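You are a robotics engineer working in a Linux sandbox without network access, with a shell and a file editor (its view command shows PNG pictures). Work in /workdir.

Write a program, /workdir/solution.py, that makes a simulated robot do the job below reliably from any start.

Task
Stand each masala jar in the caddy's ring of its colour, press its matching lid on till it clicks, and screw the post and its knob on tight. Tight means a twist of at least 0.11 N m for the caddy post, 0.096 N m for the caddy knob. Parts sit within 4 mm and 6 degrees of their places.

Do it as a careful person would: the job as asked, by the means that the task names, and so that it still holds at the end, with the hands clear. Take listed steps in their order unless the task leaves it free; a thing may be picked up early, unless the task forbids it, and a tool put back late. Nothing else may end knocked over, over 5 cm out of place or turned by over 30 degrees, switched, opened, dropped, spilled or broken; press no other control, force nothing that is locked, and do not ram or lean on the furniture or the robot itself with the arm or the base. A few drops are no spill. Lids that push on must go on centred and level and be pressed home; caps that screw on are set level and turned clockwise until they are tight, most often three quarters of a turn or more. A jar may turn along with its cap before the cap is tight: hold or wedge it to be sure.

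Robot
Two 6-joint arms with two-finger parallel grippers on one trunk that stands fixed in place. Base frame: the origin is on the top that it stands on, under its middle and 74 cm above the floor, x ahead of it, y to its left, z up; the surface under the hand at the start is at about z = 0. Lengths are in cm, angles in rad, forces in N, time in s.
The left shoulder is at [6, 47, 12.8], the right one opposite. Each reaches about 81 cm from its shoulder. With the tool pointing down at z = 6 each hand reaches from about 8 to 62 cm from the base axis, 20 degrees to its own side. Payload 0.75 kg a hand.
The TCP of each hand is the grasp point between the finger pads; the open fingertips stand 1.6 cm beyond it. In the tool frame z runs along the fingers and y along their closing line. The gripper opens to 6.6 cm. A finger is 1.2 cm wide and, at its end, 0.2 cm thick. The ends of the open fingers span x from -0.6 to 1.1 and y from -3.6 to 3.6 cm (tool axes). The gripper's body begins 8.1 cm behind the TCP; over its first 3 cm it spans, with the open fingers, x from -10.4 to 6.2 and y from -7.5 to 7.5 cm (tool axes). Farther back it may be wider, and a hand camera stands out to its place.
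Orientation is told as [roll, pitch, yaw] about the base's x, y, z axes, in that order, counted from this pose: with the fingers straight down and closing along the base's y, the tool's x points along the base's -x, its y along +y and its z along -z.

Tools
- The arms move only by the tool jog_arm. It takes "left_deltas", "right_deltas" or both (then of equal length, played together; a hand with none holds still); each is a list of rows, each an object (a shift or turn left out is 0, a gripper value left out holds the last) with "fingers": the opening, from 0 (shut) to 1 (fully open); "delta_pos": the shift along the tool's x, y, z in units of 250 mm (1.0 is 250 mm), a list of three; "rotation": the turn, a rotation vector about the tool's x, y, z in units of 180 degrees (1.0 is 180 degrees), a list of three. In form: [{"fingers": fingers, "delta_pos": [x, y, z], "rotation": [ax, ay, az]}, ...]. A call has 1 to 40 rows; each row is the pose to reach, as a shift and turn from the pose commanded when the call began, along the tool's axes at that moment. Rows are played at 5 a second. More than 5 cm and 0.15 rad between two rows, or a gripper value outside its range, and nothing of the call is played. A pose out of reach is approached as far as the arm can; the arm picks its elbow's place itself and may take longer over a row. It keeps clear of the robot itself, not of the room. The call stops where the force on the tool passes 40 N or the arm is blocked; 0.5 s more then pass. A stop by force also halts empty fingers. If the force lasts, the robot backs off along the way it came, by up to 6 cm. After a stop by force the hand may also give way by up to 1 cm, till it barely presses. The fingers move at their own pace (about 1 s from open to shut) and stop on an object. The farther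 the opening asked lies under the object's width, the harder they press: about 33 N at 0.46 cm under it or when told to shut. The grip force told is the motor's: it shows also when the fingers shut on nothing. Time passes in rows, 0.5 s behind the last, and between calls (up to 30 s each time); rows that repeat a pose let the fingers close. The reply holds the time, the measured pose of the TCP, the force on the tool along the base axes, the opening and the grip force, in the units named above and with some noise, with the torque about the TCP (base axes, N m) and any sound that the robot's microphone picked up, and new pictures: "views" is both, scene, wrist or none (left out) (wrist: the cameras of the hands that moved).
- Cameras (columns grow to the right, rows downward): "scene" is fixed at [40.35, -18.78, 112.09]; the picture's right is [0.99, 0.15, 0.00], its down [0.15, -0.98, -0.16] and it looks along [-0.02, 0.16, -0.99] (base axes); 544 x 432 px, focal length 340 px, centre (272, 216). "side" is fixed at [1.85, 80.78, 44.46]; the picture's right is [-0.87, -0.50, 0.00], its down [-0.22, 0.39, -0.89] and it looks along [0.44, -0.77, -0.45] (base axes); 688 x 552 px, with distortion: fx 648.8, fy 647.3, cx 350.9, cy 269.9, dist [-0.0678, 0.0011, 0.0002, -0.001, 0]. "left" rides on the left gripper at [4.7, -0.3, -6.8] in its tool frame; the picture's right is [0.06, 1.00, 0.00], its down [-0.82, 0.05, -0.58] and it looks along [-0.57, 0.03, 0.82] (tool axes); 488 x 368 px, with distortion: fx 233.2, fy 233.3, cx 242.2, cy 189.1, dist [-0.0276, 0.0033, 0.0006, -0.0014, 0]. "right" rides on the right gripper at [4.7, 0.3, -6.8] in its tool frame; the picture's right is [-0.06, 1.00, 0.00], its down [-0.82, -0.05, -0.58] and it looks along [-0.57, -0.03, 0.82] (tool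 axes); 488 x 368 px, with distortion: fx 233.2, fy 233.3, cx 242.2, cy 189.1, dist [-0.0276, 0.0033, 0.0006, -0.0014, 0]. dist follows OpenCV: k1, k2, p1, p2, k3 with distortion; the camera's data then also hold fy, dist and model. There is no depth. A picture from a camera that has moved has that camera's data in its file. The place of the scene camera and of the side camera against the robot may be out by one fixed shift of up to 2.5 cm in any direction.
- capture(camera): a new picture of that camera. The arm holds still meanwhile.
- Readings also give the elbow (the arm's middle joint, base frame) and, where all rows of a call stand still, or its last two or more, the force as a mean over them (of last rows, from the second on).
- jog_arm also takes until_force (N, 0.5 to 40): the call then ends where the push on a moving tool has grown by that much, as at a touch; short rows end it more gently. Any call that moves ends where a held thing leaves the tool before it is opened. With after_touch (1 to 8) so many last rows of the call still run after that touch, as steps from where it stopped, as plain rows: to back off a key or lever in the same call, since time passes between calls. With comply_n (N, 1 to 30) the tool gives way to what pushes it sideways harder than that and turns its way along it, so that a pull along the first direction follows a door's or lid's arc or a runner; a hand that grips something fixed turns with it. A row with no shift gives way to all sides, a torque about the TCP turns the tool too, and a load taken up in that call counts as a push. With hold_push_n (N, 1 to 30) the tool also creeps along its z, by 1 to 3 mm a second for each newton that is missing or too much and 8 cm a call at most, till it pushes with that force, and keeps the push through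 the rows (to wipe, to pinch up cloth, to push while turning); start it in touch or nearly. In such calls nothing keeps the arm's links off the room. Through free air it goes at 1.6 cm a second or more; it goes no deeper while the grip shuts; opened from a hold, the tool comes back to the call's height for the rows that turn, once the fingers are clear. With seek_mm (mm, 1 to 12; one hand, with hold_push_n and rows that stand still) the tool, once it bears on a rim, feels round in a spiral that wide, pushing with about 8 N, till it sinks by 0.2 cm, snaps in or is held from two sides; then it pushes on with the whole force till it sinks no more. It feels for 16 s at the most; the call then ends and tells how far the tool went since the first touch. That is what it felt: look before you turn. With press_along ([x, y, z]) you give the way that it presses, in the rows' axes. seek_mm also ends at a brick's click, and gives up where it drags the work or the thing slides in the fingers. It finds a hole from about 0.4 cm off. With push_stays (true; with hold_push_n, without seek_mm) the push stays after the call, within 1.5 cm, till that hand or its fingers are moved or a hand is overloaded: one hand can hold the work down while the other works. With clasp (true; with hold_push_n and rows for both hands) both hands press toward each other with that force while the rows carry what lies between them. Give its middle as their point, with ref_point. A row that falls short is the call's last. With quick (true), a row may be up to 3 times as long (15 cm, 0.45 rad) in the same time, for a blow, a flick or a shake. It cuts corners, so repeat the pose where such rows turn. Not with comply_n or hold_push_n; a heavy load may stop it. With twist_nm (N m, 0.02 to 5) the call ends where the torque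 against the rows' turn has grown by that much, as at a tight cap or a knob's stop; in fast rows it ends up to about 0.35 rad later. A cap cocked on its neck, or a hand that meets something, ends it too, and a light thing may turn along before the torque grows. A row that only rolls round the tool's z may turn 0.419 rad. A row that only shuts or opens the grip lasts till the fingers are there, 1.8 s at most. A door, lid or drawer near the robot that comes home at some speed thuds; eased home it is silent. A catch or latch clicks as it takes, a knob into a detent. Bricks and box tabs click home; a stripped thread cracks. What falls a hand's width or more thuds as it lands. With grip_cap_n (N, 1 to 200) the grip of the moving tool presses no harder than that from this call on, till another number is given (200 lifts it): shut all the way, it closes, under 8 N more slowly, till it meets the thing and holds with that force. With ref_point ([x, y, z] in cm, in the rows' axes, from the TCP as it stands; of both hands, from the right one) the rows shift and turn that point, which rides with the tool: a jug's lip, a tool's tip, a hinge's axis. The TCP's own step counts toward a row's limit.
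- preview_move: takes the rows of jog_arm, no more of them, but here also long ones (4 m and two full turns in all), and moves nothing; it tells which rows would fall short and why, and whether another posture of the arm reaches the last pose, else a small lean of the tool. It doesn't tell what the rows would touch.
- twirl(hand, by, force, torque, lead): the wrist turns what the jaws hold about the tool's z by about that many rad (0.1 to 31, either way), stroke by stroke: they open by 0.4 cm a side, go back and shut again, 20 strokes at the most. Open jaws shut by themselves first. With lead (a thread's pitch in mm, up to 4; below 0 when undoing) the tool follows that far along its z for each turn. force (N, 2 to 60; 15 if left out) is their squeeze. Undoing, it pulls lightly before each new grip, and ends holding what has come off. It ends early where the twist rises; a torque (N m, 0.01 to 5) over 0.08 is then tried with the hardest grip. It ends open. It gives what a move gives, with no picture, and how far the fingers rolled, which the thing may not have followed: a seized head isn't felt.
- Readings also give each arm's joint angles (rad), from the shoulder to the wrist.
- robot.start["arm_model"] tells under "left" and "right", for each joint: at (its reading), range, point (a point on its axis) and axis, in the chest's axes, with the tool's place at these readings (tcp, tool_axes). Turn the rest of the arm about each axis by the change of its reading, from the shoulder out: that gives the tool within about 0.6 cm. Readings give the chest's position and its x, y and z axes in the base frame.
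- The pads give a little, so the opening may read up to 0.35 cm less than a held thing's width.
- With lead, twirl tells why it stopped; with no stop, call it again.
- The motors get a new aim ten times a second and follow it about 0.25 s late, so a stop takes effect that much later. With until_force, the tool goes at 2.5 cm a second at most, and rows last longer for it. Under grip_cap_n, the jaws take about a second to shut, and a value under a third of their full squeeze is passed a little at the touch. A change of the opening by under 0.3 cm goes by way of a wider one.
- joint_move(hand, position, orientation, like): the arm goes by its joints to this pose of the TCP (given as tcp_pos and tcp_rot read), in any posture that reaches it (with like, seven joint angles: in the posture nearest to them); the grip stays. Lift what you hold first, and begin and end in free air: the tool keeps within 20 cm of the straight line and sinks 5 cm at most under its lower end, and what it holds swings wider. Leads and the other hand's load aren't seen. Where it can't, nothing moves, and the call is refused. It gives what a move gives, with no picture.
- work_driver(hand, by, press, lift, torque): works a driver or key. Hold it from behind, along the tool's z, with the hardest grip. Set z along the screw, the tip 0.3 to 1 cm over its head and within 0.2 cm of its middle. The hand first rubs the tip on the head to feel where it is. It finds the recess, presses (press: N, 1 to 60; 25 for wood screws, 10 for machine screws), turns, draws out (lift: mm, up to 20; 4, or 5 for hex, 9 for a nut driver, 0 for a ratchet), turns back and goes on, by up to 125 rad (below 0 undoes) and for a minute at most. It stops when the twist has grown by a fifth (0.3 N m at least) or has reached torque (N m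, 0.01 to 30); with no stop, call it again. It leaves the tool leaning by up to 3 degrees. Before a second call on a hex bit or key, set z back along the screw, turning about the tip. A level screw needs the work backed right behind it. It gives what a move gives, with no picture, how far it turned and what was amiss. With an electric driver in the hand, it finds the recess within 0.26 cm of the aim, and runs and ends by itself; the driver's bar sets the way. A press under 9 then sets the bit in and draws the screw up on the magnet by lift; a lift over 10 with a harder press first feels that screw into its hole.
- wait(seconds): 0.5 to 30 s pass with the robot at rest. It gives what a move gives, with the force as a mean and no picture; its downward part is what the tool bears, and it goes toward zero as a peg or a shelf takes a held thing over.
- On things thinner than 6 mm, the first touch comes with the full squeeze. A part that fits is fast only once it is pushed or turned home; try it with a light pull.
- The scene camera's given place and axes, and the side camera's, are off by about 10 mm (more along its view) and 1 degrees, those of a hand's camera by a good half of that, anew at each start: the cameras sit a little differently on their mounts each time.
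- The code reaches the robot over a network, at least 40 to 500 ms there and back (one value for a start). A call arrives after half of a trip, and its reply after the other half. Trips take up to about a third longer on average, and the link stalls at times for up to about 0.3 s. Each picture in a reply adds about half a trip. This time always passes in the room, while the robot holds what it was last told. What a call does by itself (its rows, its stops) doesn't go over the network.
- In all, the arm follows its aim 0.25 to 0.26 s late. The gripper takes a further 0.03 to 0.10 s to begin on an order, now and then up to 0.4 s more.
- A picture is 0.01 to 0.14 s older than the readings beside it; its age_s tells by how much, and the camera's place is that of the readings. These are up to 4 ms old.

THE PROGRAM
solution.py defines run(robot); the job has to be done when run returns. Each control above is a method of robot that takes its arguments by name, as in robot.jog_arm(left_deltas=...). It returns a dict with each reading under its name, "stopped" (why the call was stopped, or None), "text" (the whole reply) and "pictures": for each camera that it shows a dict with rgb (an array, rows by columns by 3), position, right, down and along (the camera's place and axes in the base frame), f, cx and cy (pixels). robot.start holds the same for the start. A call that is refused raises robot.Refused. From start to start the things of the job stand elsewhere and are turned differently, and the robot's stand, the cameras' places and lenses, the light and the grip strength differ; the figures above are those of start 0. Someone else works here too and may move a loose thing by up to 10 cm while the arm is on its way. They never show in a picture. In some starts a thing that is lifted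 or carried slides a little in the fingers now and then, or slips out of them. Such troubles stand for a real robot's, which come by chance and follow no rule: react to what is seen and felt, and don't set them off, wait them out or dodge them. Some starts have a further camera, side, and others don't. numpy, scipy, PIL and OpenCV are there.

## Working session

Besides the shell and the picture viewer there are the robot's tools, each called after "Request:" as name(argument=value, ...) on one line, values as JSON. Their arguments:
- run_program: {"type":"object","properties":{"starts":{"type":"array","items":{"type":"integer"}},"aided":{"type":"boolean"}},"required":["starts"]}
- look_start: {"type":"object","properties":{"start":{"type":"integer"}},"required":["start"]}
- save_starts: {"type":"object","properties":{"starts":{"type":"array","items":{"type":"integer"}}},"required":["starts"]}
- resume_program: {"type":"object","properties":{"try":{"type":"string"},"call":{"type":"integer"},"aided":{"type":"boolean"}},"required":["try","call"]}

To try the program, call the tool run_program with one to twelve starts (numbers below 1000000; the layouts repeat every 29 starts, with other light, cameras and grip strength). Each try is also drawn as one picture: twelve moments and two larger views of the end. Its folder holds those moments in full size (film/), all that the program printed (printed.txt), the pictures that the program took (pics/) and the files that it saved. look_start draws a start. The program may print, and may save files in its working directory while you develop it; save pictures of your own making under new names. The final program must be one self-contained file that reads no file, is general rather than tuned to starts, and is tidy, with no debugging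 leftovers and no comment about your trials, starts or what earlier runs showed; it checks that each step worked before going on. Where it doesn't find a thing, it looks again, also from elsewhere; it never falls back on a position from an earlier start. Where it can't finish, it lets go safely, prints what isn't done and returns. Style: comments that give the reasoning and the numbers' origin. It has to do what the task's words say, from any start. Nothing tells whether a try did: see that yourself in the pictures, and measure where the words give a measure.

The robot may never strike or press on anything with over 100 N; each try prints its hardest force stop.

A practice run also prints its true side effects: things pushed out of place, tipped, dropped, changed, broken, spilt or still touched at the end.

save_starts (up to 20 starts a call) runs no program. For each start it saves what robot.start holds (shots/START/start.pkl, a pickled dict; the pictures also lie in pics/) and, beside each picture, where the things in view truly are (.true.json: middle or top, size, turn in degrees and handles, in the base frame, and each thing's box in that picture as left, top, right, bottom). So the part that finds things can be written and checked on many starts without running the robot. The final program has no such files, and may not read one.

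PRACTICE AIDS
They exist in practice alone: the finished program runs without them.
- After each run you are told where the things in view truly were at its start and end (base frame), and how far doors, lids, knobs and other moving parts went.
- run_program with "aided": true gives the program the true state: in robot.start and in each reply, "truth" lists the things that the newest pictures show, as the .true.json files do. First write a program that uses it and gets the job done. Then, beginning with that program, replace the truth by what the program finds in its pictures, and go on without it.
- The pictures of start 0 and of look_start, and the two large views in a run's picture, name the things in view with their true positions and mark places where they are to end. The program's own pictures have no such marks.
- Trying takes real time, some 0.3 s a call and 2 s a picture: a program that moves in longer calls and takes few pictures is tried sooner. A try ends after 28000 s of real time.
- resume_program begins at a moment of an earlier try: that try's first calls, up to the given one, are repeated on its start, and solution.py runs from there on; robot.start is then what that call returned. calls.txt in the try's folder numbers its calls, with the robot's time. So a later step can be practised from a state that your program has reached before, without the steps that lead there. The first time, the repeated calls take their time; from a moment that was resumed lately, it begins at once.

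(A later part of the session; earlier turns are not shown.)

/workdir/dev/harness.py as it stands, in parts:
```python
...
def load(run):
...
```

```bash
cd /workdir; grep -n "TROUBLE\|\] trip\|  plan " runs/049_start129/detail.txt | cut -c1-170 | sed -n 1,90p; grep -n "out of reach" runs/049_start129/replies.txt | cut -c1-380 | head
```

```text
2:[30 t=85.7] trip blue jar
4:  plan right lean 0.25 yaws 1.41 0.88 from [13.319 -2.84   0.2  ] wait None
37:[53 t=122.2] trip red jar
39:  plan right lean 0.45 yaws 0.17 1.50 from [ 51.755 -39.166   0.2  ] wait None
66:[70 t=152.0] trip yellow jar
68:  plan left lean 0.00 yaws -0.58 -1.40 from [42.434 23.326  0.2  ] wait [14.    -0.261  0.   ]
83:[83 t=177.8] trip yellow jar
85:  plan right lean 0.00 yaws 1.40 0.84 from [14.276 -0.386  0.126] wait None
114:[103 t=211.7] trip green jar
116:  plan left lean 0.00 yaws -0.08 -1.18 from [54.228 43.228  0.2  ] wait None
144:[122 t=246.1] trip white jar
146:  plan left lean 0.00 yaws -0.67 -0.93 from [31.01 27.38  0.2 ] wait None
173:[139 t=273.1] trip pink jar
175:  plan right lean 0.12 yaws -0.14 0.99 from [ 47.453 -52.789   0.2  ] wait None
201:[156 t=303.9] trip purple jar
203:  plan left lean 0.00 yaws -0.27 -1.40 from [43.54  36.594  0.2  ] wait [14.    -0.261  0.   ]
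218:[169 t=330.3] trip purple jar
220:  plan right lean 0.00 yaws 1.40 0.90 from [14.119 -0.471  0.133] wait None
246:[186 t=363.4] trip orange jar
248:  plan right lean 0.00 yaws 0.59 2.10 from [ 33.831 -28.411   0.2  ] wait None
275:[203 t=391.1] trip blue lid
277:  plan left lean 0.25 yaws -0.82 -0.90 from [22.533 29.223  0.2  ] wait None
299:  TROUBLE in trip the left arm fell short of its aim
301:[224 t=426.7] trip blue lid
303:  plan right lean 0.25 yaws 0.88 0.88 from [44.187 -1.235  7.074] wait None
310:[229 t=440.2] trip blue lid
312:  plan right lean 0.25 yaws 0.88 0.88 from [44.187 -1.235  7.074] wait None
319:[231 t=446.2] trip blue lid
321:  plan left lean 0.35 yaws -0.90 -0.90 from [44.187 -1.235  7.074] wait None
328:[234 t=457.4] trip blue lid
330:  plan left lean 0.35 yaws -0.90 -0.90 from [44.187 -1.235  7.074] wait None
337:[236 t=463.0] trip blue lid
339:  plan left lean 0.35 yaws -0.90 -0.90 from [44.187 -1.235  7.074] wait None
346:[238 t=468.6] trip blue lid
348:  plan left lean 0.35 yaws -0.90 -0.90 from [44.187 -1.235  7.074] wait None
355:[240 t=474.2] trip blue lid
357:  plan left lean 0.35 yaws -0.90 -0.90 from [44.187 -1.235  7.074] wait None
364:[242 t=479.8] trip blue lid
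366:  plan left lean 0.35 yaws -0.90 -0.90 from [44.187 -1.235  7.074] wait None
373:[244 t=485.3] trip blue lid
375:  plan left lean 0.35 yaws -0.90 -0.90 from [44.187 -1.235  7.074] wait None
382:[246 t=490.9] trip blue lid
384:  plan left lean 0.35 yaws -0.90 -0.90 from [44.187 -1.235  7.074] wait None
391:[248 t=496.6] trip blue lid
393:  plan left lean 0.35 yaws -0.90 -0.90 from [44.187 -1.235  7.074] wait None
400:[250 t=502.1] trip blue lid
402:  plan left lean 0.35 yaws -0.90 -0.90 from [44.187 -1.235  7.074] wait None
409:[252 t=507.8] trip blue lid
411:  plan left lean 0.35 yaws -0.90 -0.90 from [44.187 -1.235  7.074] wait None
418:[254 t=513.4] trip blue lid
420:  plan left lean 0.35 yaws -0.90 -0.90 from [44.187 -1.235  7.074] wait None
427:[256 t=519.0] trip blue lid
429:  plan left lean 0.35 yaws -0.90 -0.90 from [44.187 -1.235  7.074] wait None
436:[258 t=524.7] trip red lid
438:  plan left lean 0.06 yaws -1.03 -0.87 from [22.533 19.641  0.2  ] wait None
457:  TROUBLE in press_lid the left arm stopped: the held thing left the tool (injected)
458:  TROUBLE in trip the left arm stopped: the held thing left the tool (injected)
460:[274 t=550.3] trip red lid
462:  plan left lean 0.06 yaws -0.87 -0.87 from [41.39   5.09   7.244] wait None
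476:[284 t=563.6] trip yellow lid
478:  plan right lean -0.30 yaws 1.11 -0.56 from [ 11.962 -34.864   0.2  ] wait None
507:  TROUBLE in press_lid the yellow lid did not click
508:  TROUBLE in trip the yellow lid did not click
516:[316 t=612.7] trip yellow lid
518:  plan right lean 0.00 yaws 1.39 0.84 from [14.702 -0.469  0.086] wait None
547:[335 t=641.6] trip green lid
549:  plan right lean -0.30 yaws -2.13 0.46 from [ 60.718 -29.487   0.2  ] wait None
574:[350 t=676.1] trip white lid
576:  plan right lean 0.35 yaws 0.98 1.09 from [ 22.717 -22.317   0.2  ] wait None
602:[366 t=704.4] trip pink lid
604:  plan left lean -0.15 yaws -1.23 -1.07 from [10.739 33.646  0.2  ] wait None
628:[382 t=735.0] trip purple lid
630:  plan right lean 0.00 yaws -0.27 0.90 from [ 24.51  -52.072   0.2  ] wait None
656:[399 t=764.7] trip orange lid
658:  plan left lean 0.18 yaws -0.29 -1.18 from [32.484 39.174  0.2  ] wait None
682:[414 t=792.7] trip post
684:  plan left lean 0.00 yaws -0.18 -1.03 from [54.597 29.223  0.2  ] wait None
775:[494 t=957.8] trip knob
777:  plan right lean 0.00 yaws 1.26 1.01 from [ 12.321 -27.336   0.2  ] wait None
222:221 t=422.8 press_lid jog_arm {'left_deltas': 5, 'views': 'wrist'} | [44.14, -1.57, 12.13] [-0.045, -0.213, -0.885] F[-2.8, 3.3, -0.3] T[-0.12, -0.06, -0.01] w3.24 g0.0 | left hand out of reach, approached as far as the arm can: row 1 (row 1: the arm is stretched; short by 1.9 cm and 0.052 rad)
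```

View /workdir/runs/049_start129/film.png

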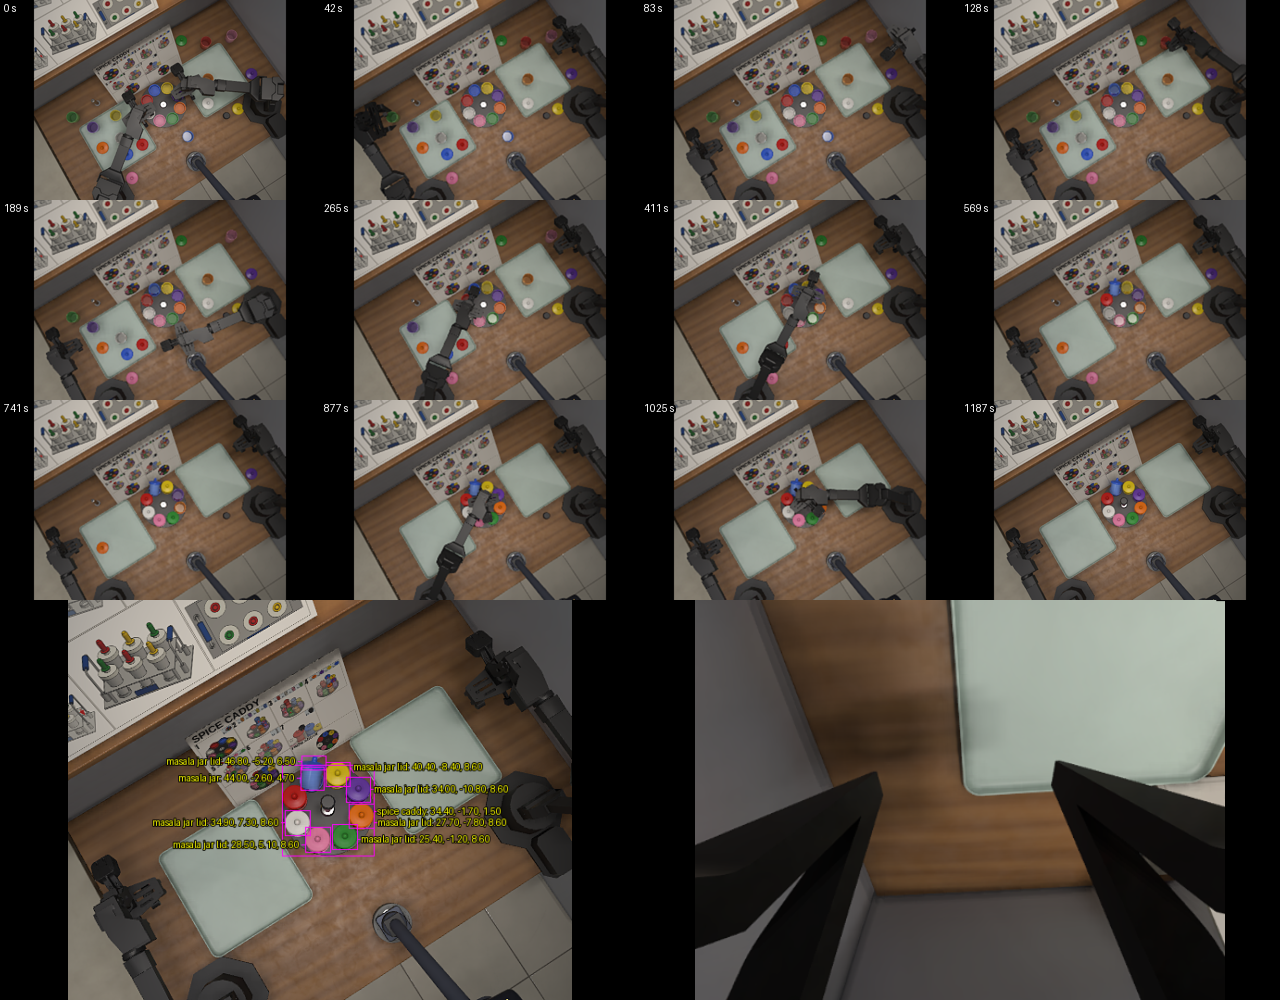

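```bash
cd /workdir; sed -n 275,310p runs/049_start129/detail.txt | cut -c1-170; sed -n 210,228p runs/049_start129/replies.txt | cut -c1-330; cat > /tmp/a.py <<'EOF'
import sys; sys.path.insert(0,'/workdir/dev')
from harness import *
L=load('049_start129')
for e in L:
    if 212<=e['n']<=224:
        print(e['n'],e['call'],np.array(e['left_joint angles']),e['left_tcp_pos'])
        for r in e['kw'].get('left_deltas',[])[:6]: print('      ',np.array(r['delta_pos'])*25,np.array(r['rotation'])*np.pi,r.get('fingers'))
EOF
python3 /tmp/a.py
```

```text
[203 t=391.1] trip blue lid
[203 t=391.1] plan blue lid
  plan left lean 0.25 yaws -0.82 -0.90 from [22.533 29.223  0.2  ] wait None
[204 t=397.8] pick left blue lid 
  [205] fit refit: d [-0.009  0.09   0.115] turn [0. 0. 0.] sup 0.89 n 87
  [207] steer r 0.04 t -0.02 z 0.06 ang 0.013 F [0.0, 0.1, 2.0]
  [207] fit refit: d [-0.033  0.039  0.054] turn [0. 0. 0.] sup 0.90 n 85
  [208] steer r -0.03 t -0.00 z 0.01 ang 0.012 F [-0.6, -0.3, 3.2]
  [209] steer r 0.01 t -0.01 z -0.02 ang 0.014 F [0.4, -1.1, 2.3]
  width 1.35 grip 22.5
[210 t=406.9] bring_over left 
  [211] load: d [ 0.032  0.008 -0.02 ] turn [-0.142 -1.376  0.   ] foot [0.806 0.008 3.023] at [36.526 -5.489 12.312]
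  [211] fit fit_caddy: d [ 0.137 -0.047  0.038] turn [-0.   -0.   -0.03] sup 0.60 n 169
  [211] fit bring_over: d [-0.027 -0.02  -0.02 ] turn [ 0. -0.  0.] sup 0.82 n 59
  [213] steer r -0.12 t -0.06 z -1.52 ang 0.018 F [8.4, -10.0, 3.6] heard: snap
  [213] load: d [-0.144  0.011  0.025] turn [-0.489 -3.527  0.   ] foot [0.662 0.019 3.048] at [44.188 -1.347  7.147]
  [213] fit fit_caddy: d [-0.049  0.009  0.014] turn [-0.    -0.     0.208] sup 0.60 n 97
  [214] steer r 0.11 t -0.06 z 0.61 ang 0.027 F [-4.5, 4.9, -0.1]
  [215] steer r -0.34 t -0.03 z 0.06 ang 0.007 F [-3.2, 4.1, -0.5]
  [216] steer r -0.31 t 0.00 z -0.06 ang 0.009 F [3.7, -5.5, 6.1]
  [217] steer r -0.28 t 0.01 z -0.01 ang 0.011 F [3.4, -4.1, 4.7]
  [218] steer r -0.28 t 0.01 z -0.01 ang 0.011 F [4.9, -5.2, 3.9]
[218 t=419.1] press_lid left  
  [219] steer r 0.34 t 0.03 z 1.10 ang 0.034 F [4.5, -6.7, 9.7]
  TROUBLE in trip the left arm fell short of its aim
[221 t=422.8] recover
[224 t=426.7] trip blue lid
[224 t=426.7] plan blue lid
  plan right lean 0.25 yaws 0.88 0.88 from [44.187 -1.235  7.074] wait None
[227 t=433.1] pick right blue lid 
  [228] fit fit_caddy: d [ 0.1    0.183 -0.209] turn [ 0.    -0.     0.098] sup 0.57 n 219
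  [228] fit refit: d [-0.044 -0.252 -0.183] turn [-0.  0.  0.] sup 0.23 n 22
  [229] fit fit_caddy: d [ 0.048 -0.125  0.198] turn [-0.     0.    -0.198] sup 0.74 n 444
  [229] fit refit: d [-0.235 -0.009 -0.333] turn [-0. -0.  0.] sup 0.48 n 40
[229 t=440.2] recover
[229 t=440.2] trip blue lid
209 t=405.6 pick jog_arm {'left_deltas': 1} | [22.33, 29.2, 3.58] [-0.028, -0.251, -0.784] F[0.4, -1.1, 2.3] T[0.13, 0.06, -0.03] w3.21 g0.1 | 
210 t=406.9 pick jog_arm {'left_deltas': 1} | [22.34, 29.2, 3.51] [-0.026, -0.253, -0.784] F[1.8, -0.8, 5.7] T[0.04, 0.15, 0.0] w1.35 g22.5 | 
211 t=411.1 bring_over jog_arm {'left_deltas': 16, 'views': 'wrist'} | [36.21, -5.49, 15.37] [-0.03, -0.237, -0.887] F[-5.5, 8.3, -3.0] T[-0.16, -0.04, -0.04] w1.35 g22.2 | 
212 t=413.2 bring_over jog_arm {'left_deltas': 6} | [43.91, -1.37, 13.22] [-0.033, -0.234, -0.881] F[1.5, -0.6, 1.9] T[0.09, 0.08, -0.02] w1.35 g21.9 | 
213 t=414.4 bring_over jog_arm {'left_deltas': 3, 'views': 'wrist'} | [43.84, -1.36, 10.22] [-0.033, -0.211, -0.881] F[8.4, -10.0, 3.6] T[0.14, 0.17, 0.01] w1.35 g21.5 | heard: snap
214 t=415.6 bring_over jog_arm {'left_deltas': 1} | [43.87, -1.41, 11.66] [-0.038, -0.194, -0.885] F[-4.5, 4.9, -0.1] T[-0.05, -0.09, 0.0] w1.34 g22.3 | 
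215 t=416.4 bring_over jog_arm {'left_deltas': 1} | [43.67, -1.07, 11.73] [-0.044, -0.173, -0.881] F[-3.2, 4.1, -0.5] T[-0.12, -0.14, 0.01] w1.34 g22.0 | 
216 t=417.3 bring_over jog_arm {'left_deltas': 1} | [43.71, -1.07, 11.67] [-0.045, -0.176, -0.883] F[3.7, -5.5, 6.1] T[0.23, 0.09, 0.0] w1.34 g22.4 | 
217 t=418.1 bring_over jog_arm {'left_deltas': 1} | [43.73, -1.09, 11.66] [-0.045, -0.178, -0.883] F[3.4, -4.1, 4.7] T[0.12, 0.06, 0.0] w1.34 g22.1 | 
218 t=419.1 bring_over jog_arm {'left_deltas': 1} | [43.73, -1.09, 11.66] [-0.045, -0.178, -0.883] F[4.9, -5.2, 3.9] T[0.14, 0.07, 0.02] w1.34 g21.8 | 
219 t=419.9 press_lid jog_arm {'left_deltas': 1} | [44.09, -1.5, 11.4] [-0.046, -0.201, -0.885] F[4.5, -6.7, 9.7] T[0.16, 0.07, -0.06] w1.34 g22.0 | 
220 t=422.0 press_lid jog_arm {'left_deltas': 1} | [44.14, -1.56, 12.13] [-0.045, -0.211, -0.885] F[-3.0, 4.0, 0.3] T[-0.14, -0.13, 0.02] w3.24 g0.0 | 
221 t=422.8 press_lid jog_arm {'left_deltas': 5, 'views': 'wrist'} | [44.14, -1.57, 12.13] [-0.045, -0.213, -0.885] F[-2.8, 3.3, -0.3] T[-0.12, -0.06, -0.01] w3.24 g0.0 | left hand out of reach, approached as far as the arm can: row 1 (row 1: the arm is stretched; short by 1.9 cm and 0.052 rad)
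222 t=423.7 recover jog_arm {'left_deltas': 1} | [44.14, -1.57, 12.13] [-0.045, -0.213, -0.885] F[-1.8, 4.2, -0.9] T[-0.11, -0.08, -0.01] w3.24 g0.0 | 
223 t=425.7 recover jog_arm {'left_deltas': 1} | [44.14, -1.56, 11.87] [-0.045, -0.207, -0.885] F[-1.7, 2.0, -0.1] T[-0.16, -0.05, -0.01] w5.84 g0.0 | 
224 t=426.7 recover jog_arm {'left_deltas': 2} | [44.16, -1.65, 17.31] [-0.051, -0.344, -0.882] F[5.2, -7.7, 1.9] T[0.07, -0.04, -0.01] w5.84 g0.0 | 
225 t=428.1 plan jog_arm {'left_deltas': 2} | [44.2, -1.65, 18.88] [-0.049, -0.367, -0.881] F[-1.9, 2.4, -3.3] T[-0.12, -0.05, -0.02] w5.84 g0.1 | 
226 t=429.0 plan joint_move {'hand': 'left', 'position': [44.15773212549019, -1.6491873964298431, 20.297714675489264], 'like': [0.89, 0.815, 0.0, 0.468, 0.045, 1.492, 0.003], 'orientation': [-0.048589106631673096, -0.3896905484213309, -0.8807983818505858]} | [44.19, -1.64, 18.92] [-0.049, -0.367, -0.881] F[4.1, -5.5, 3.0] T[0.13
227 t=433.1 plan jog_arm {'left_deltas': 17} | [36.23, 46.44, 22.6] [-0.026, 0.028, 0.014] F[4.4, -0.6, 1.2] T[-0.02, -0.14, 0.0] w5.84 g0.1 | 
212 jog_arm [0.9  0.93 0.   0.42 0.03 1.56 0.01] [43.91, -1.37, 13.22]
       [-0.28  4.07 -0.05] [ 0.  0. -0.] None
       [-0.56  8.13 -0.1 ] [ 0.01  0.01 -0.  ] None
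       [-0.56  8.13 -0.1 ] [ 0.01  0.01 -0.  ] None
       [-0.68  8.15  0.84] [ 0.01  0.01 -0.  ] None
       [-0.78  8.18  1.77] [ 0.01  0.01 -0.  ] None
       [-0.8   8.2   2.68] [ 0.01  0.01 -0.  ] None
213 jog_arm [0.9  0.92 0.   0.54 0.03 1.47 0.01] [43.84, -1.36, 10.22]
       [0.34 0.06 1.44] [-0. -0. -0.] None
       [0.34 0.06 1.44] [-0. -0. -0.] None
       [0.34 0.06 1.44] [-0. -0. -0.] None
214 jog_arm [0.9  1.01 0.   0.31 0.04 1.63 0.01] [43.87, -1.41, 11.66]
       [-0.12  0.04 -0.52] [0.01 0.03 0.  ] None
215 jog_arm [0.89 1.02 0.   0.28 0.04 1.67 0.01] [43.67, -1.07, 11.73]
       [ 0.43  0.06 -0.09] [ 0.    0.02 -0.  ] None
216 jog_arm [0.89 1.01 0.   0.3  0.04 1.65 0.01] [43.71, -1.07, 11.67]
       [-0.    0.02 -0.  ] [ 0. -0.  0.] None
217 jog_arm [0.89 1.01 0.   0.3  0.04 1.65 0.01] [43.73, -1.09, 11.66]
       [ 0.   -0.01  0.  ] [-0.  0. -0.] None
218 jog_arm [0.89 1.01 0.   0.3  0.04 1.65 0.01] [43.73, -1.09, 11.66]
       [ 0.   -0.01  0.  ] [-0.  0. -0.] None
219 jog_arm [0.89 1.   0.   0.33 0.04 1.61 0.01] [44.09, -1.5, 11.4]
       [-0.02  0.05  1.38] [ 0. -0. -0.] None
220 jog_arm [0.89 1.02 0.   0.27 0.04 1.64 0.01] [44.14, -1.56, 12.13]
       [0. 0. 0.] [0. 0. 0.] 0.4896969696969697
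221 jog_arm [0.89 1.02 0.   0.27 0.04 1.64 0.01] [44.14, -1.57, 12.13]
       [-1.09 -0.23 -3.39] [ 0.   -0.09  0.  ] None
       [-1.39 -0.3  -5.1 ] [ 0.   -0.13  0.  ] None
       [-0.59 -0.39 -9.11] [ 0.   -0.13  0.01] None
       [-0.59 -0.39 -9.11] [ 0.   -0.13  0.01] None
       [-0.59 -0.39 -9.11] [ 0.   -0.13  0.01] None
222 jog_arm [0.89 1.02 0.   0.27 0.04 1.64 0.01] [44.14, -1.57, 12.13]
       [0. 0. 0.] [0. 0. 0.] None
223 jog_arm [0.89 1.02 0.   0.28 0.04 1.63 0.01] [44.14, -1.56, 11.87]
       [0. 0. 0.] [0. 0. 0.] 0.8842424242424242
224 jog_arm [0.89 0.82 0.   0.52 0.05 1.46 0.  ] [44.16, -1.65, 17.31]
       [-0.69 -0.14 -3.15] [ 0.   -0.08  0.  ] None
       [-1.44 -0.29 -6.55] [ 0.   -0.15  0.  ] None
```

```bash
cd /workdir; ls; wc -l src/*; cat src/a_head.py; cat src/d_arm.py
```

```text
dev
pics
runs
shots
solution.py
src
src_v1
start0
tmp
  109 src/a_head.py
  180 src/b_view.py
  145 src/c_shape.py
  292 src/d_arm.py
  137 src/e_find.py
  193 src/f_bench.py
  750 src/g_job.py
 1806 total
"""Assemble the spice caddy: eight jars, their lids, then the post and its knob.

The arms' readings are off by up to 6 degrees, so each arm first calibrates itself and its camera
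on the caddy.  Every part is then measured from close by before it is gripped, again in the
fingers, and once more where it was put.  Lengths are in cm, angles in rad, forces in N.
"""
import contextlib
import copy
import functools
import itertools
import re

import cv2
import numpy as np
from scipy.optimize import least_squares, linear_sum_assignment
from scipy.spatial.transform import Rotation

UP = np.array([0.0, 0.0, 1.0])
LEVEL = np.eye(3)


class Trouble(Exception):
    """A step did not work; the message says what was seen or felt."""


# ---------------------------------------------------------------- geometry and kinematics

def turn(vector):
    """Rotation matrix (or matrices) of a rotation vector."""
    return Rotation.from_rotvec(vector).as_matrix()


def turn_vector(matrix):
    return Rotation.from_matrix(matrix).as_rotvec()


def about_y(angle):
    c, s = np.cos(angle), np.sin(angle)
    return np.array([[c, 0, s], [0, 1, 0], [-s, 0, c]])


def about_z(angle):
    c, s = np.cos(angle), np.sin(angle)
    return np.array([[c, -s, 0], [s, c, 0], [0, 0, 1]])


def heading(angle):
    return np.array([np.cos(angle), np.sin(angle), 0.0])


def bearing(vector):
    return np.arctan2(vector[1], vector[0])


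def apart(a, b):
    """Horizontal distance."""
    return np.hypot(a[..., 0] - b[..., 0], a[..., 1] - b[..., 1])


def tilt(axes):
    """Angle between a thing's own z axis and the vertical."""
    return np.arccos(np.clip(axes[2, 2], -1, 1))


def unit(vectors):
    return vectors / (np.linalg.norm(vectors, axis=-1, keepdims=True) + 1e-12)


def tipped(up):
    """The axes of a round thing that was tipped till its own z axis points along `up`."""
    return turn(unit(np.cross(UP, up)) * np.arccos(np.clip(up[2], -1, 1)))


FINGERS_DOWN = np.diag([-1.0, 1.0, -1.0])


def tool_axes(yaw, lean=0.0):
    """Fingers down, then leant by `lean` so that they point toward the heading `yaw`."""
    return about_z(yaw) @ about_y(-lean) @ FINGERS_DOWN


# Links of robot.start["arm_model"]; the upper arm is cranked forward by CRANK.
SHOULDER = {"left": np.array([6.0, 47.0, 12.8]), "right": np.array([6.0, -47.0, 12.8])}
UPPER_ARM, FOREARM, HAND, CRANK = 30.59, 30.0, 19.97, 0.1958
JOINT_LOW = np.array([-3.054, -1.815, CRANK + 0.04, -3.054, -1.83, -3.054])   # the elbow stays bent
JOINT_HIGH = np.array([3.054, 1.222, 3.107, 3.054, 2.199, 3.054])


def forward(side, q):
    """TCP position and tool axes at the joint angles q."""
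    axes = about_z(q[0])
    elbow = SHOULDER[side] + axes @ about_y(q[1] + CRANK)[:, 2] * UPPER_ARM
    axes = axes @ about_y(q[1] + q[2])
    wrist = elbow + axes[:, 2] * FOREARM
    axes = axes @ about_z(q[3]) @ about_y(q[4]) @ about_z(q[5])
    return wrist + axes[:, 2] * HAND, axes


def inverse(side, tcp, axes):
    """Joint angles, elbow up.  Beyond reach the elbow comes out straight."""
    wrist = tcp - axes[:, 2] * HAND - SHOULDER[side]
    bend = np.arccos(np.clip((wrist @ wrist - UPPER_ARM ** 2 - FOREARM ** 2)
                             / (2 * UPPER_ARM * FOREARM), -1, 1))
    rise = (np.arctan2(np.hypot(wrist[0], wrist[1]), wrist[2])
            - np.arctan2(FOREARM * np.sin(bend), UPPER_ARM + FOREARM * np.cos(bend)))
    rest = (about_z(bearing(wrist)) @ about_y(rise + bend)).T @ axes
    return np.array([bearing(wrist), rise - CRANK, bend + CRANK, np.arctan2(rest[1, 2], rest[0, 2]),
                     np.arccos(np.clip(rest[2, 2], -1, 1)), np.arctan2(rest[2, 1], -rest[2, 0])])


# ---------------------------------------------------------------- one arm and its camera

OPEN = 6.6   # the gripper's full opening
EASY_REACH, FULL_REACH = 60.15, 60.48   # shoulder to wrist with the elbow still bent by 0.25 and 0.12 rad


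class Arm:
    """An arm, driven in true poses: its readings corrected by the calibrated joint offsets."""

    def __init__(self, robot, side):
        self.robot, self.side, self.shoulder = robot, side, SHOULDER[side]
        self.offsets = np.zeros(6)
        self.reply = robot.start
        self.aim = tcp, axes = self.reading()   # the pose last commanded, in the readings' terms
        self.adrift = False                     # whether that is in doubt
        self.picture = robot.start["pictures"][side]
        first = View(self.picture)
        self.given_mount = self.mount = (axes.T @ (first.eye - tcp), axes.T @ first.axes)
        self.parked = False
        self.errand = self.lean = None   # the part and the lean of its trip, until that has ended well
        self.white = None   # what white looks like to its camera
        self.load = None    # the part in its fingers,
        self.foot = self.load_axes = None   # and that part's foot and axes in the tool frame
        self.caddy = None   # place and axes of the caddy as this arm measures them

    def reading(self):
        return (np.array(self.reply[self.side + "_tcp_pos"]),
                Rotation.from_euler("xyz", self.reply[self.side + "_tcp_rot"]).as_matrix() @ FINGERS_DOWN)

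    def to_true(self, tcp, axes):
        return forward(self.side, inverse(self.side, tcp, axes) + self.offsets)

    def to_read(self, tcp, axes):
        """The pose to command, kept inside the joints' ranges: a row that fell short would leave
        the robot's commanded pose, from which all rows count, unknown."""
        joints = inverse(self.side, *self.within_reach(tcp, axes, FULL_REACH)) - self.offsets
        return forward(self.side, np.clip(joints, JOINT_LOW + 0.04, JOINT_HIGH - 0.04))

    @property
    def pose(self):
        return self.to_true(*self.reading())

    @property
    def opening(self):
        return self.reply[self.side + "_width"]

    @property
    def holds(self):
        return self.load is not None and self.opening > 0.3

    @property
    def push(self):
        """How hard the hand presses down, within about 3 N of friction."""
        return self.reply[self.side + "_force"][2]

    @property
    def twist(self):
        """How hard the hand has last turned clockwise, less the 0.035 N m of its roll joint's friction."""
        return -np.dot(self.reply[self.side + "_ft_torque"], self.reading()[1][:, 2]) - 0.035

    def load_points(self):
        """The rim of the held part's foot in the tool frame, as balls without radius.  A long
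        part gets room to slide down."""
        if not self.load:
            return np.zeros((0, 4))
        shape = self.load.shape
        rim = circles(min(shape.pinch + 2.5 - shape.height, 0) * UP[None], shape.radius, 8)[0]
        return np.c_[self.foot + rim @ self.load_axes.T, np.zeros(8)]

    def mount_view(self, view):
        """Give a view of this arm's camera the place that the calibration says it had."""
        view.tcp, view.tool = forward(self.side, view.joints + self.offsets)
        view.eye, view.axes = view.tcp + view.tool @ self.mount[0], view.tool @ self.mount[1]

    def view(self):
        """The hand camera's picture in the last reply."""
        self.picture = self.reply["pictures"][self.side]
        view = View(self.picture)
        view.joints = inverse(self.side, *self.reading())
        self.mount_view(view)
        view.mask_fingers(view.tcp, view.tool, self.opening)
        return view

    def own_view(self):
        """The last picture with its camera given in the tool frame, and the fingers as they are now."""
        view = View(self.picture)
        view.eye, view.axes = self.mount
        view.mask_fingers(np.zeros(3), LEVEL, self.opening)
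        return view

    def match_fingers(self, views):
        """Edges of the open fingers in the mean of some views, where the room blurs away."""
        view = View({**self.picture, "rgb": np.mean([v.rgb for v in views], 0).astype(np.uint8)})
        view.eye, view.axes = self.given_mount
        points, tangents = finger_outline(self.opening)
        inward = view.normals(points, tangents)[1]
        light = cv2.GaussianBlur(np.minimum(view.lab[..., 0], 30), (0, 0), 1.5)

        def darker_inside(shifts):
            at = view.project(points + shifts[:, None])
            return sum((sample(light, at - gap * inward) - sample(light, at + gap * inward)).mean(1)
                       for gap in (2, 5, 10, 18))

        shift, _ = climb(darker_inside, [0.8, 0.8, 0.8], rounds=9, tries=1500)
        return view, fit_outline([view], lambda eye: (points, tangents), shift, LEVEL,
                                 [1, 1, 1, 0.02, 0.02, 0.02])

    def adjust(self, views, matches, fingers=None):
        """Fit the joint offsets, the camera's mount and the caddy's pose to all edges at once."""
        place, axes = self.caddy
        # What to expect: offsets mostly in the wrist, the mount within 0.6 cm and 0.6 degrees.
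        slack = np.r_[np.radians([0.5, 1, 1, 3, 3, 3]), [0.5] * 3, [0.01] * 3, 3, 3, 0.1, 0.2]

        def misses(x):
            self.offsets = x[:6]
            self.mount = (self.given_mount[0] + x[6:9], turn(x[9:12]) @ self.given_mount[1])
            self.caddy = (place * [1, 1, 0] + x[12:15], about_z(x[15]) @ axes)
            parts = []
            for view, (points, edge, normals) in zip(views, matches):
                self.mount_view(view)
                parts.append(((view.project(self.caddy[0] + points @ self.caddy[1].T) - edge) * normals).sum(1))
            if fingers:
                view, (points, edge, normals) = fingers[0], fingers[1].matches[0]
                view.eye, view.axes = self.mount
                parts.append(3 * ((view.project(points) - edge) * normals).sum(1))
            return np.concatenate(parts + [2 * x / slack])

        best = least_squares(misses, np.zeros(16), x_scale=slack).x
        return np.sqrt(np.mean(misses(best)[:-16] ** 2))

    def steps(self, path, step):
        """One pose for each row along a path, within the rows' limits of shift and turn."""
        last, last_axes = self.aim
        poses = []
        for tcp, axes in path:
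            way, swing = np.linalg.norm(tcp - last), turn_vector(last_axes.T @ axes)
            count = int(max(way / step, np.linalg.norm(swing) / 0.148)) + 1
            poses += [(last + share * (tcp - last), last_axes @ turn(share * swing))
                      for share in np.arange(1, count + 1) / count]
            last, last_axes = tcp, axes
        return poses

    def move(self, *path, fingers=None, step=4.9, rest=0, look=False, **options):
        """Go through true poses, then stand still for `rest` rows; the view there if `look`.

        A stop that the caller has not asked for is trouble.
        """
        poses = self.steps([self.to_read(*pose) for pose in path] or [self.aim], step)
        poses += poses[-1:] * max(rest, 2 * look)   # a picture needs the arm at rest
        grip = {} if fingers is None else {"fingers": float(np.clip(fingers / OPEN, 0, 1))}
        for first in range(0, len(poses), 40):
            (start, start_axes), batch = self.aim, poses[first:first + 40]
            rows = [{"delta_pos": (start_axes.T @ (tcp - start) / 25).tolist(),
                     "rotation": (turn_vector(start_axes.T @ axes) / np.pi).tolist(), **grip}
                    for tcp, axes in batch]
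            if look and first + 40 >= len(poses):
                options["views"] = "wrist"
            try:
                self.reply = self.robot.jog_arm(**{self.side + "_deltas": rows}, **options)
            except self.robot.Refused as refusal:
                raise Trouble(f"the {self.side} arm refused a move: {refusal}") from refusal
            text, stopped = self.reply["text"], self.reply["stopped"]
            if self.errand and self.errand.shape is LID and re.search("heard.*(snap|click)", text):
                self.errand.fast = True   # also if it left the fingers in the same call
            # After a stop or a last row that fell short, the rows count from where the arm has got to.
            short = np.linalg.norm(self.reading()[0] - batch[-1][0]) > 5
            cut = bool(stopped or short or re.search(rf"out of reach.* {len(batch)} \(", text))
            self.aim, self.adrift = self.reading() if cut else batch[-1], self.adrift or cut
            if short and not stopped:
                raise Trouble(f"the {self.side} arm fell short of its aim")
            if stopped and "twist_nm" not in options:
                raise Trouble(f"the {self.side} arm stopped: {stopped}")
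        return self.view() if look else None

    def anchor(self):
        """Rows count from the pose last commanded, which after a stop is known only roughly, and
        0.05 rad there are 2 cm across the table.  A joint move, in free air, sets it outright."""
        self.move(*self.rise(3))
        tcp, axes = self.aim
        with contextlib.suppress(self.robot.Refused):   # it is tried again before the next travel
            self.reply = self.robot.joint_move(
                hand=self.side, position=tcp.tolist(), like=self.reply[self.side + "_joint angles"],
                orientation=Rotation.from_matrix(axes @ FINGERS_DOWN).as_euler("xyz").tolist())
            self.adrift = False

    def arc(self, first, last):
        """Poses from one to another by the joints' straight way, but no higher than a straight line."""
        ends = [inverse(self.side, *first), inverse(self.side, *last)]

        def pose(share):
            tcp, axes = forward(self.side, ends[0] + share * (ends[1] - ends[0]))
            tcp[2] = min(tcp[2], first[0][2] + share * (last[0][2] - first[0][2]))
            return tcp, axes

        shares = np.linspace(0, 1, 11)
        poses = [pose(share) for share in shares]
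        rows = np.cumsum([0] + [max(np.linalg.norm(b[0] - a[0]) / 4.4,
                                    np.linalg.norm(turn_vector(a[1].T @ b[1])) / 0.135, 1e-6)
                                for a, b in zip(poses, poses[1:])])
        return [pose(share) for share in np.interp(np.linspace(0, rows[-1], int(rows[-1]) + 2), rows, shares)[1:]]

    def swing(self, tcp, axes, **options):
        """Go to a pose along an arc; for moves above everything on the table."""
        return self.move(*self.arc(self.to_true(*self.aim), (tcp, axes)), **options)

    def at(self, point):
        """Where a point of the tool frame is now."""
        tcp, axes = self.pose
        return tcp + axes @ point

    def steer(self, point, goal, axes, **options):
        """The soft joints rest some millimetres off their aim: add what `point` of the tool frame
        is missing to `goal`, and what the tool is missing to `axes`.  Up to 3 mm too low are left
        alone, as friction that changes sides would make the arm hunt."""
        aim, aim_axes = self.to_true(*self.aim)
        miss, swing = goal - self.at(point), turn_vector(axes @ self.pose[1].T)
        if np.linalg.norm(swing) > 0.015:   # less than that is lost in the wrist's friction
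            axes = turn(0.8 * swing) @ aim_axes
        else:
            axes = aim_axes
        miss = [0.9 * miss[0], 0.9 * miss[1], miss[2] - np.clip(miss[2], 0, 0.3)]
        return self.move((aim + aim_axes @ point + miss - axes @ point, axes), step=2, **options)

    def centre(self, point, goal, axes, within, tries=4):
        """Steer sideways only, till the point is over the goal; returns how far off it stays."""
        height = self.at(point)[2]
        for _ in range(tries):
            if apart(self.at(point), goal) > within:
                self.steer(point, np.r_[goal[:2], max(height, self.at(point)[2])], axes)
        return apart(self.at(point), goal)

    def roll(self, point, axes, angle, sink=0.0, **options):
        """Turn the tool clockwise about the vertical through a point of its frame; returns the
        angle that it got.  What the aim is set off from `axes`, to make up for sag, stays put."""
        aim, aim_axes = self.to_true(*self.aim)
        pivot, sag, roll = aim + aim_axes @ point, aim_axes @ axes.T, inverse(self.side, *self.reading())[5]

        def pose(share):
            turned = sag @ about_z(-share * angle) @ axes
            return pivot - share * sink * UP - turned @ point, turned

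        self.move(*map(pose, np.linspace(0, 1, int(abs(angle) / 0.145) + 2)[1:]), **options)
        share = 1.0
        if self.reply["stopped"]:   # a stop makes the measured pose the aim, so the sag is made up anew
            share = (inverse(self.side, *self.reading())[5] - roll) / angle
            self.move(pose(share))
        return share * angle

    def stretch(self, tcp, axes, reach=EASY_REACH):
        """How far a pose lies beyond reach (below 0: within it), measured outward."""
        wrist = tcp - axes[:, 2] * HAND - self.shoulder
        return np.hypot(wrist[0], wrist[1]) - np.sqrt(max(reach ** 2 - wrist[2] ** 2, 0))

    def within_reach(self, tcp, axes, reach=EASY_REACH):
        """The pose, drawn toward the shoulder as far as it has to be."""
        outward = heading(bearing(tcp - axes[:, 2] * HAND - self.shoulder))
        return tcp - max(self.stretch(tcp, axes, reach), 0) * outward, axes

    def rise(self, by):
        """Poses that take the fingers straight up, so that their pads hook under nothing.  Where
        the arm is too short for that, the tool leans."""
        tcp, axes = self.pose[0], self.to_true(*self.aim)[1]
        hinge = np.cross(heading(bearing(tcp - self.shoulder)), UP)
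        return [(top, turn(hinge * max(self.stretch(top, axes), 0) / HAND) @ axes)
                for top in (tcp + by / 2 * UP, tcp + by * UP)]

    def calibrate(self, place, axes):
        """Look at the empty caddy with the wrist turned and leant several ways, and adjust."""
        self.caddy, self.offsets, self.mount = (place, axes), np.zeros(6), self.given_mount
        yaw, distance = bearing(place - self.shoulder), apart(place, self.shoulder)
        views, matches = [], []
        # Distance short of the caddy, shift to the left, height, turn and lean of the tool.
        for back, aside, height, twist, lean in [(9, -4, 17.5, 1, 0), (10, 0, 18, 0, 0), (9, 4, 17.5, -1, 0),
                                                 (16, 0, 17, 0, 0.5), (20, 0, 27, 0, 0.2)]:
            tcp = (self.shoulder * [1, 1, 0] + np.clip(distance - back, 36, 51) * heading(yaw)
                   + aside * heading(yaw + np.pi / 2) + height * UP)
            view = self.swing(tcp, tool_axes(yaw + twist, lean), look=True)
            fit = match_rings(view, *self.caddy)
            if fit.support > 0.6 and fit.count > 120:
                views.append(view)
                matches.append(fit.matches[0])
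                self.adjust(views, matches)
        if len(views) < 4:
            raise Trouble(f"the {self.side} camera did not find the caddy's rings")
        fingers = self.match_fingers(views)
        error = self.adjust(views, matches, fingers)
        if fingers[1].support < 0.7 or error > 0.8:
            raise Trouble(f"the {self.side} arm's calibration does not fit its pictures")
        white_ring = circles((RINGS[COLOURS.index("white")] + RING_TOP * UP)[None], 2.0, 24)[0]
        self.white = np.median(seen_colours(views, self.caddy[0] + white_ring @ self.caddy[1].T), 0)
```

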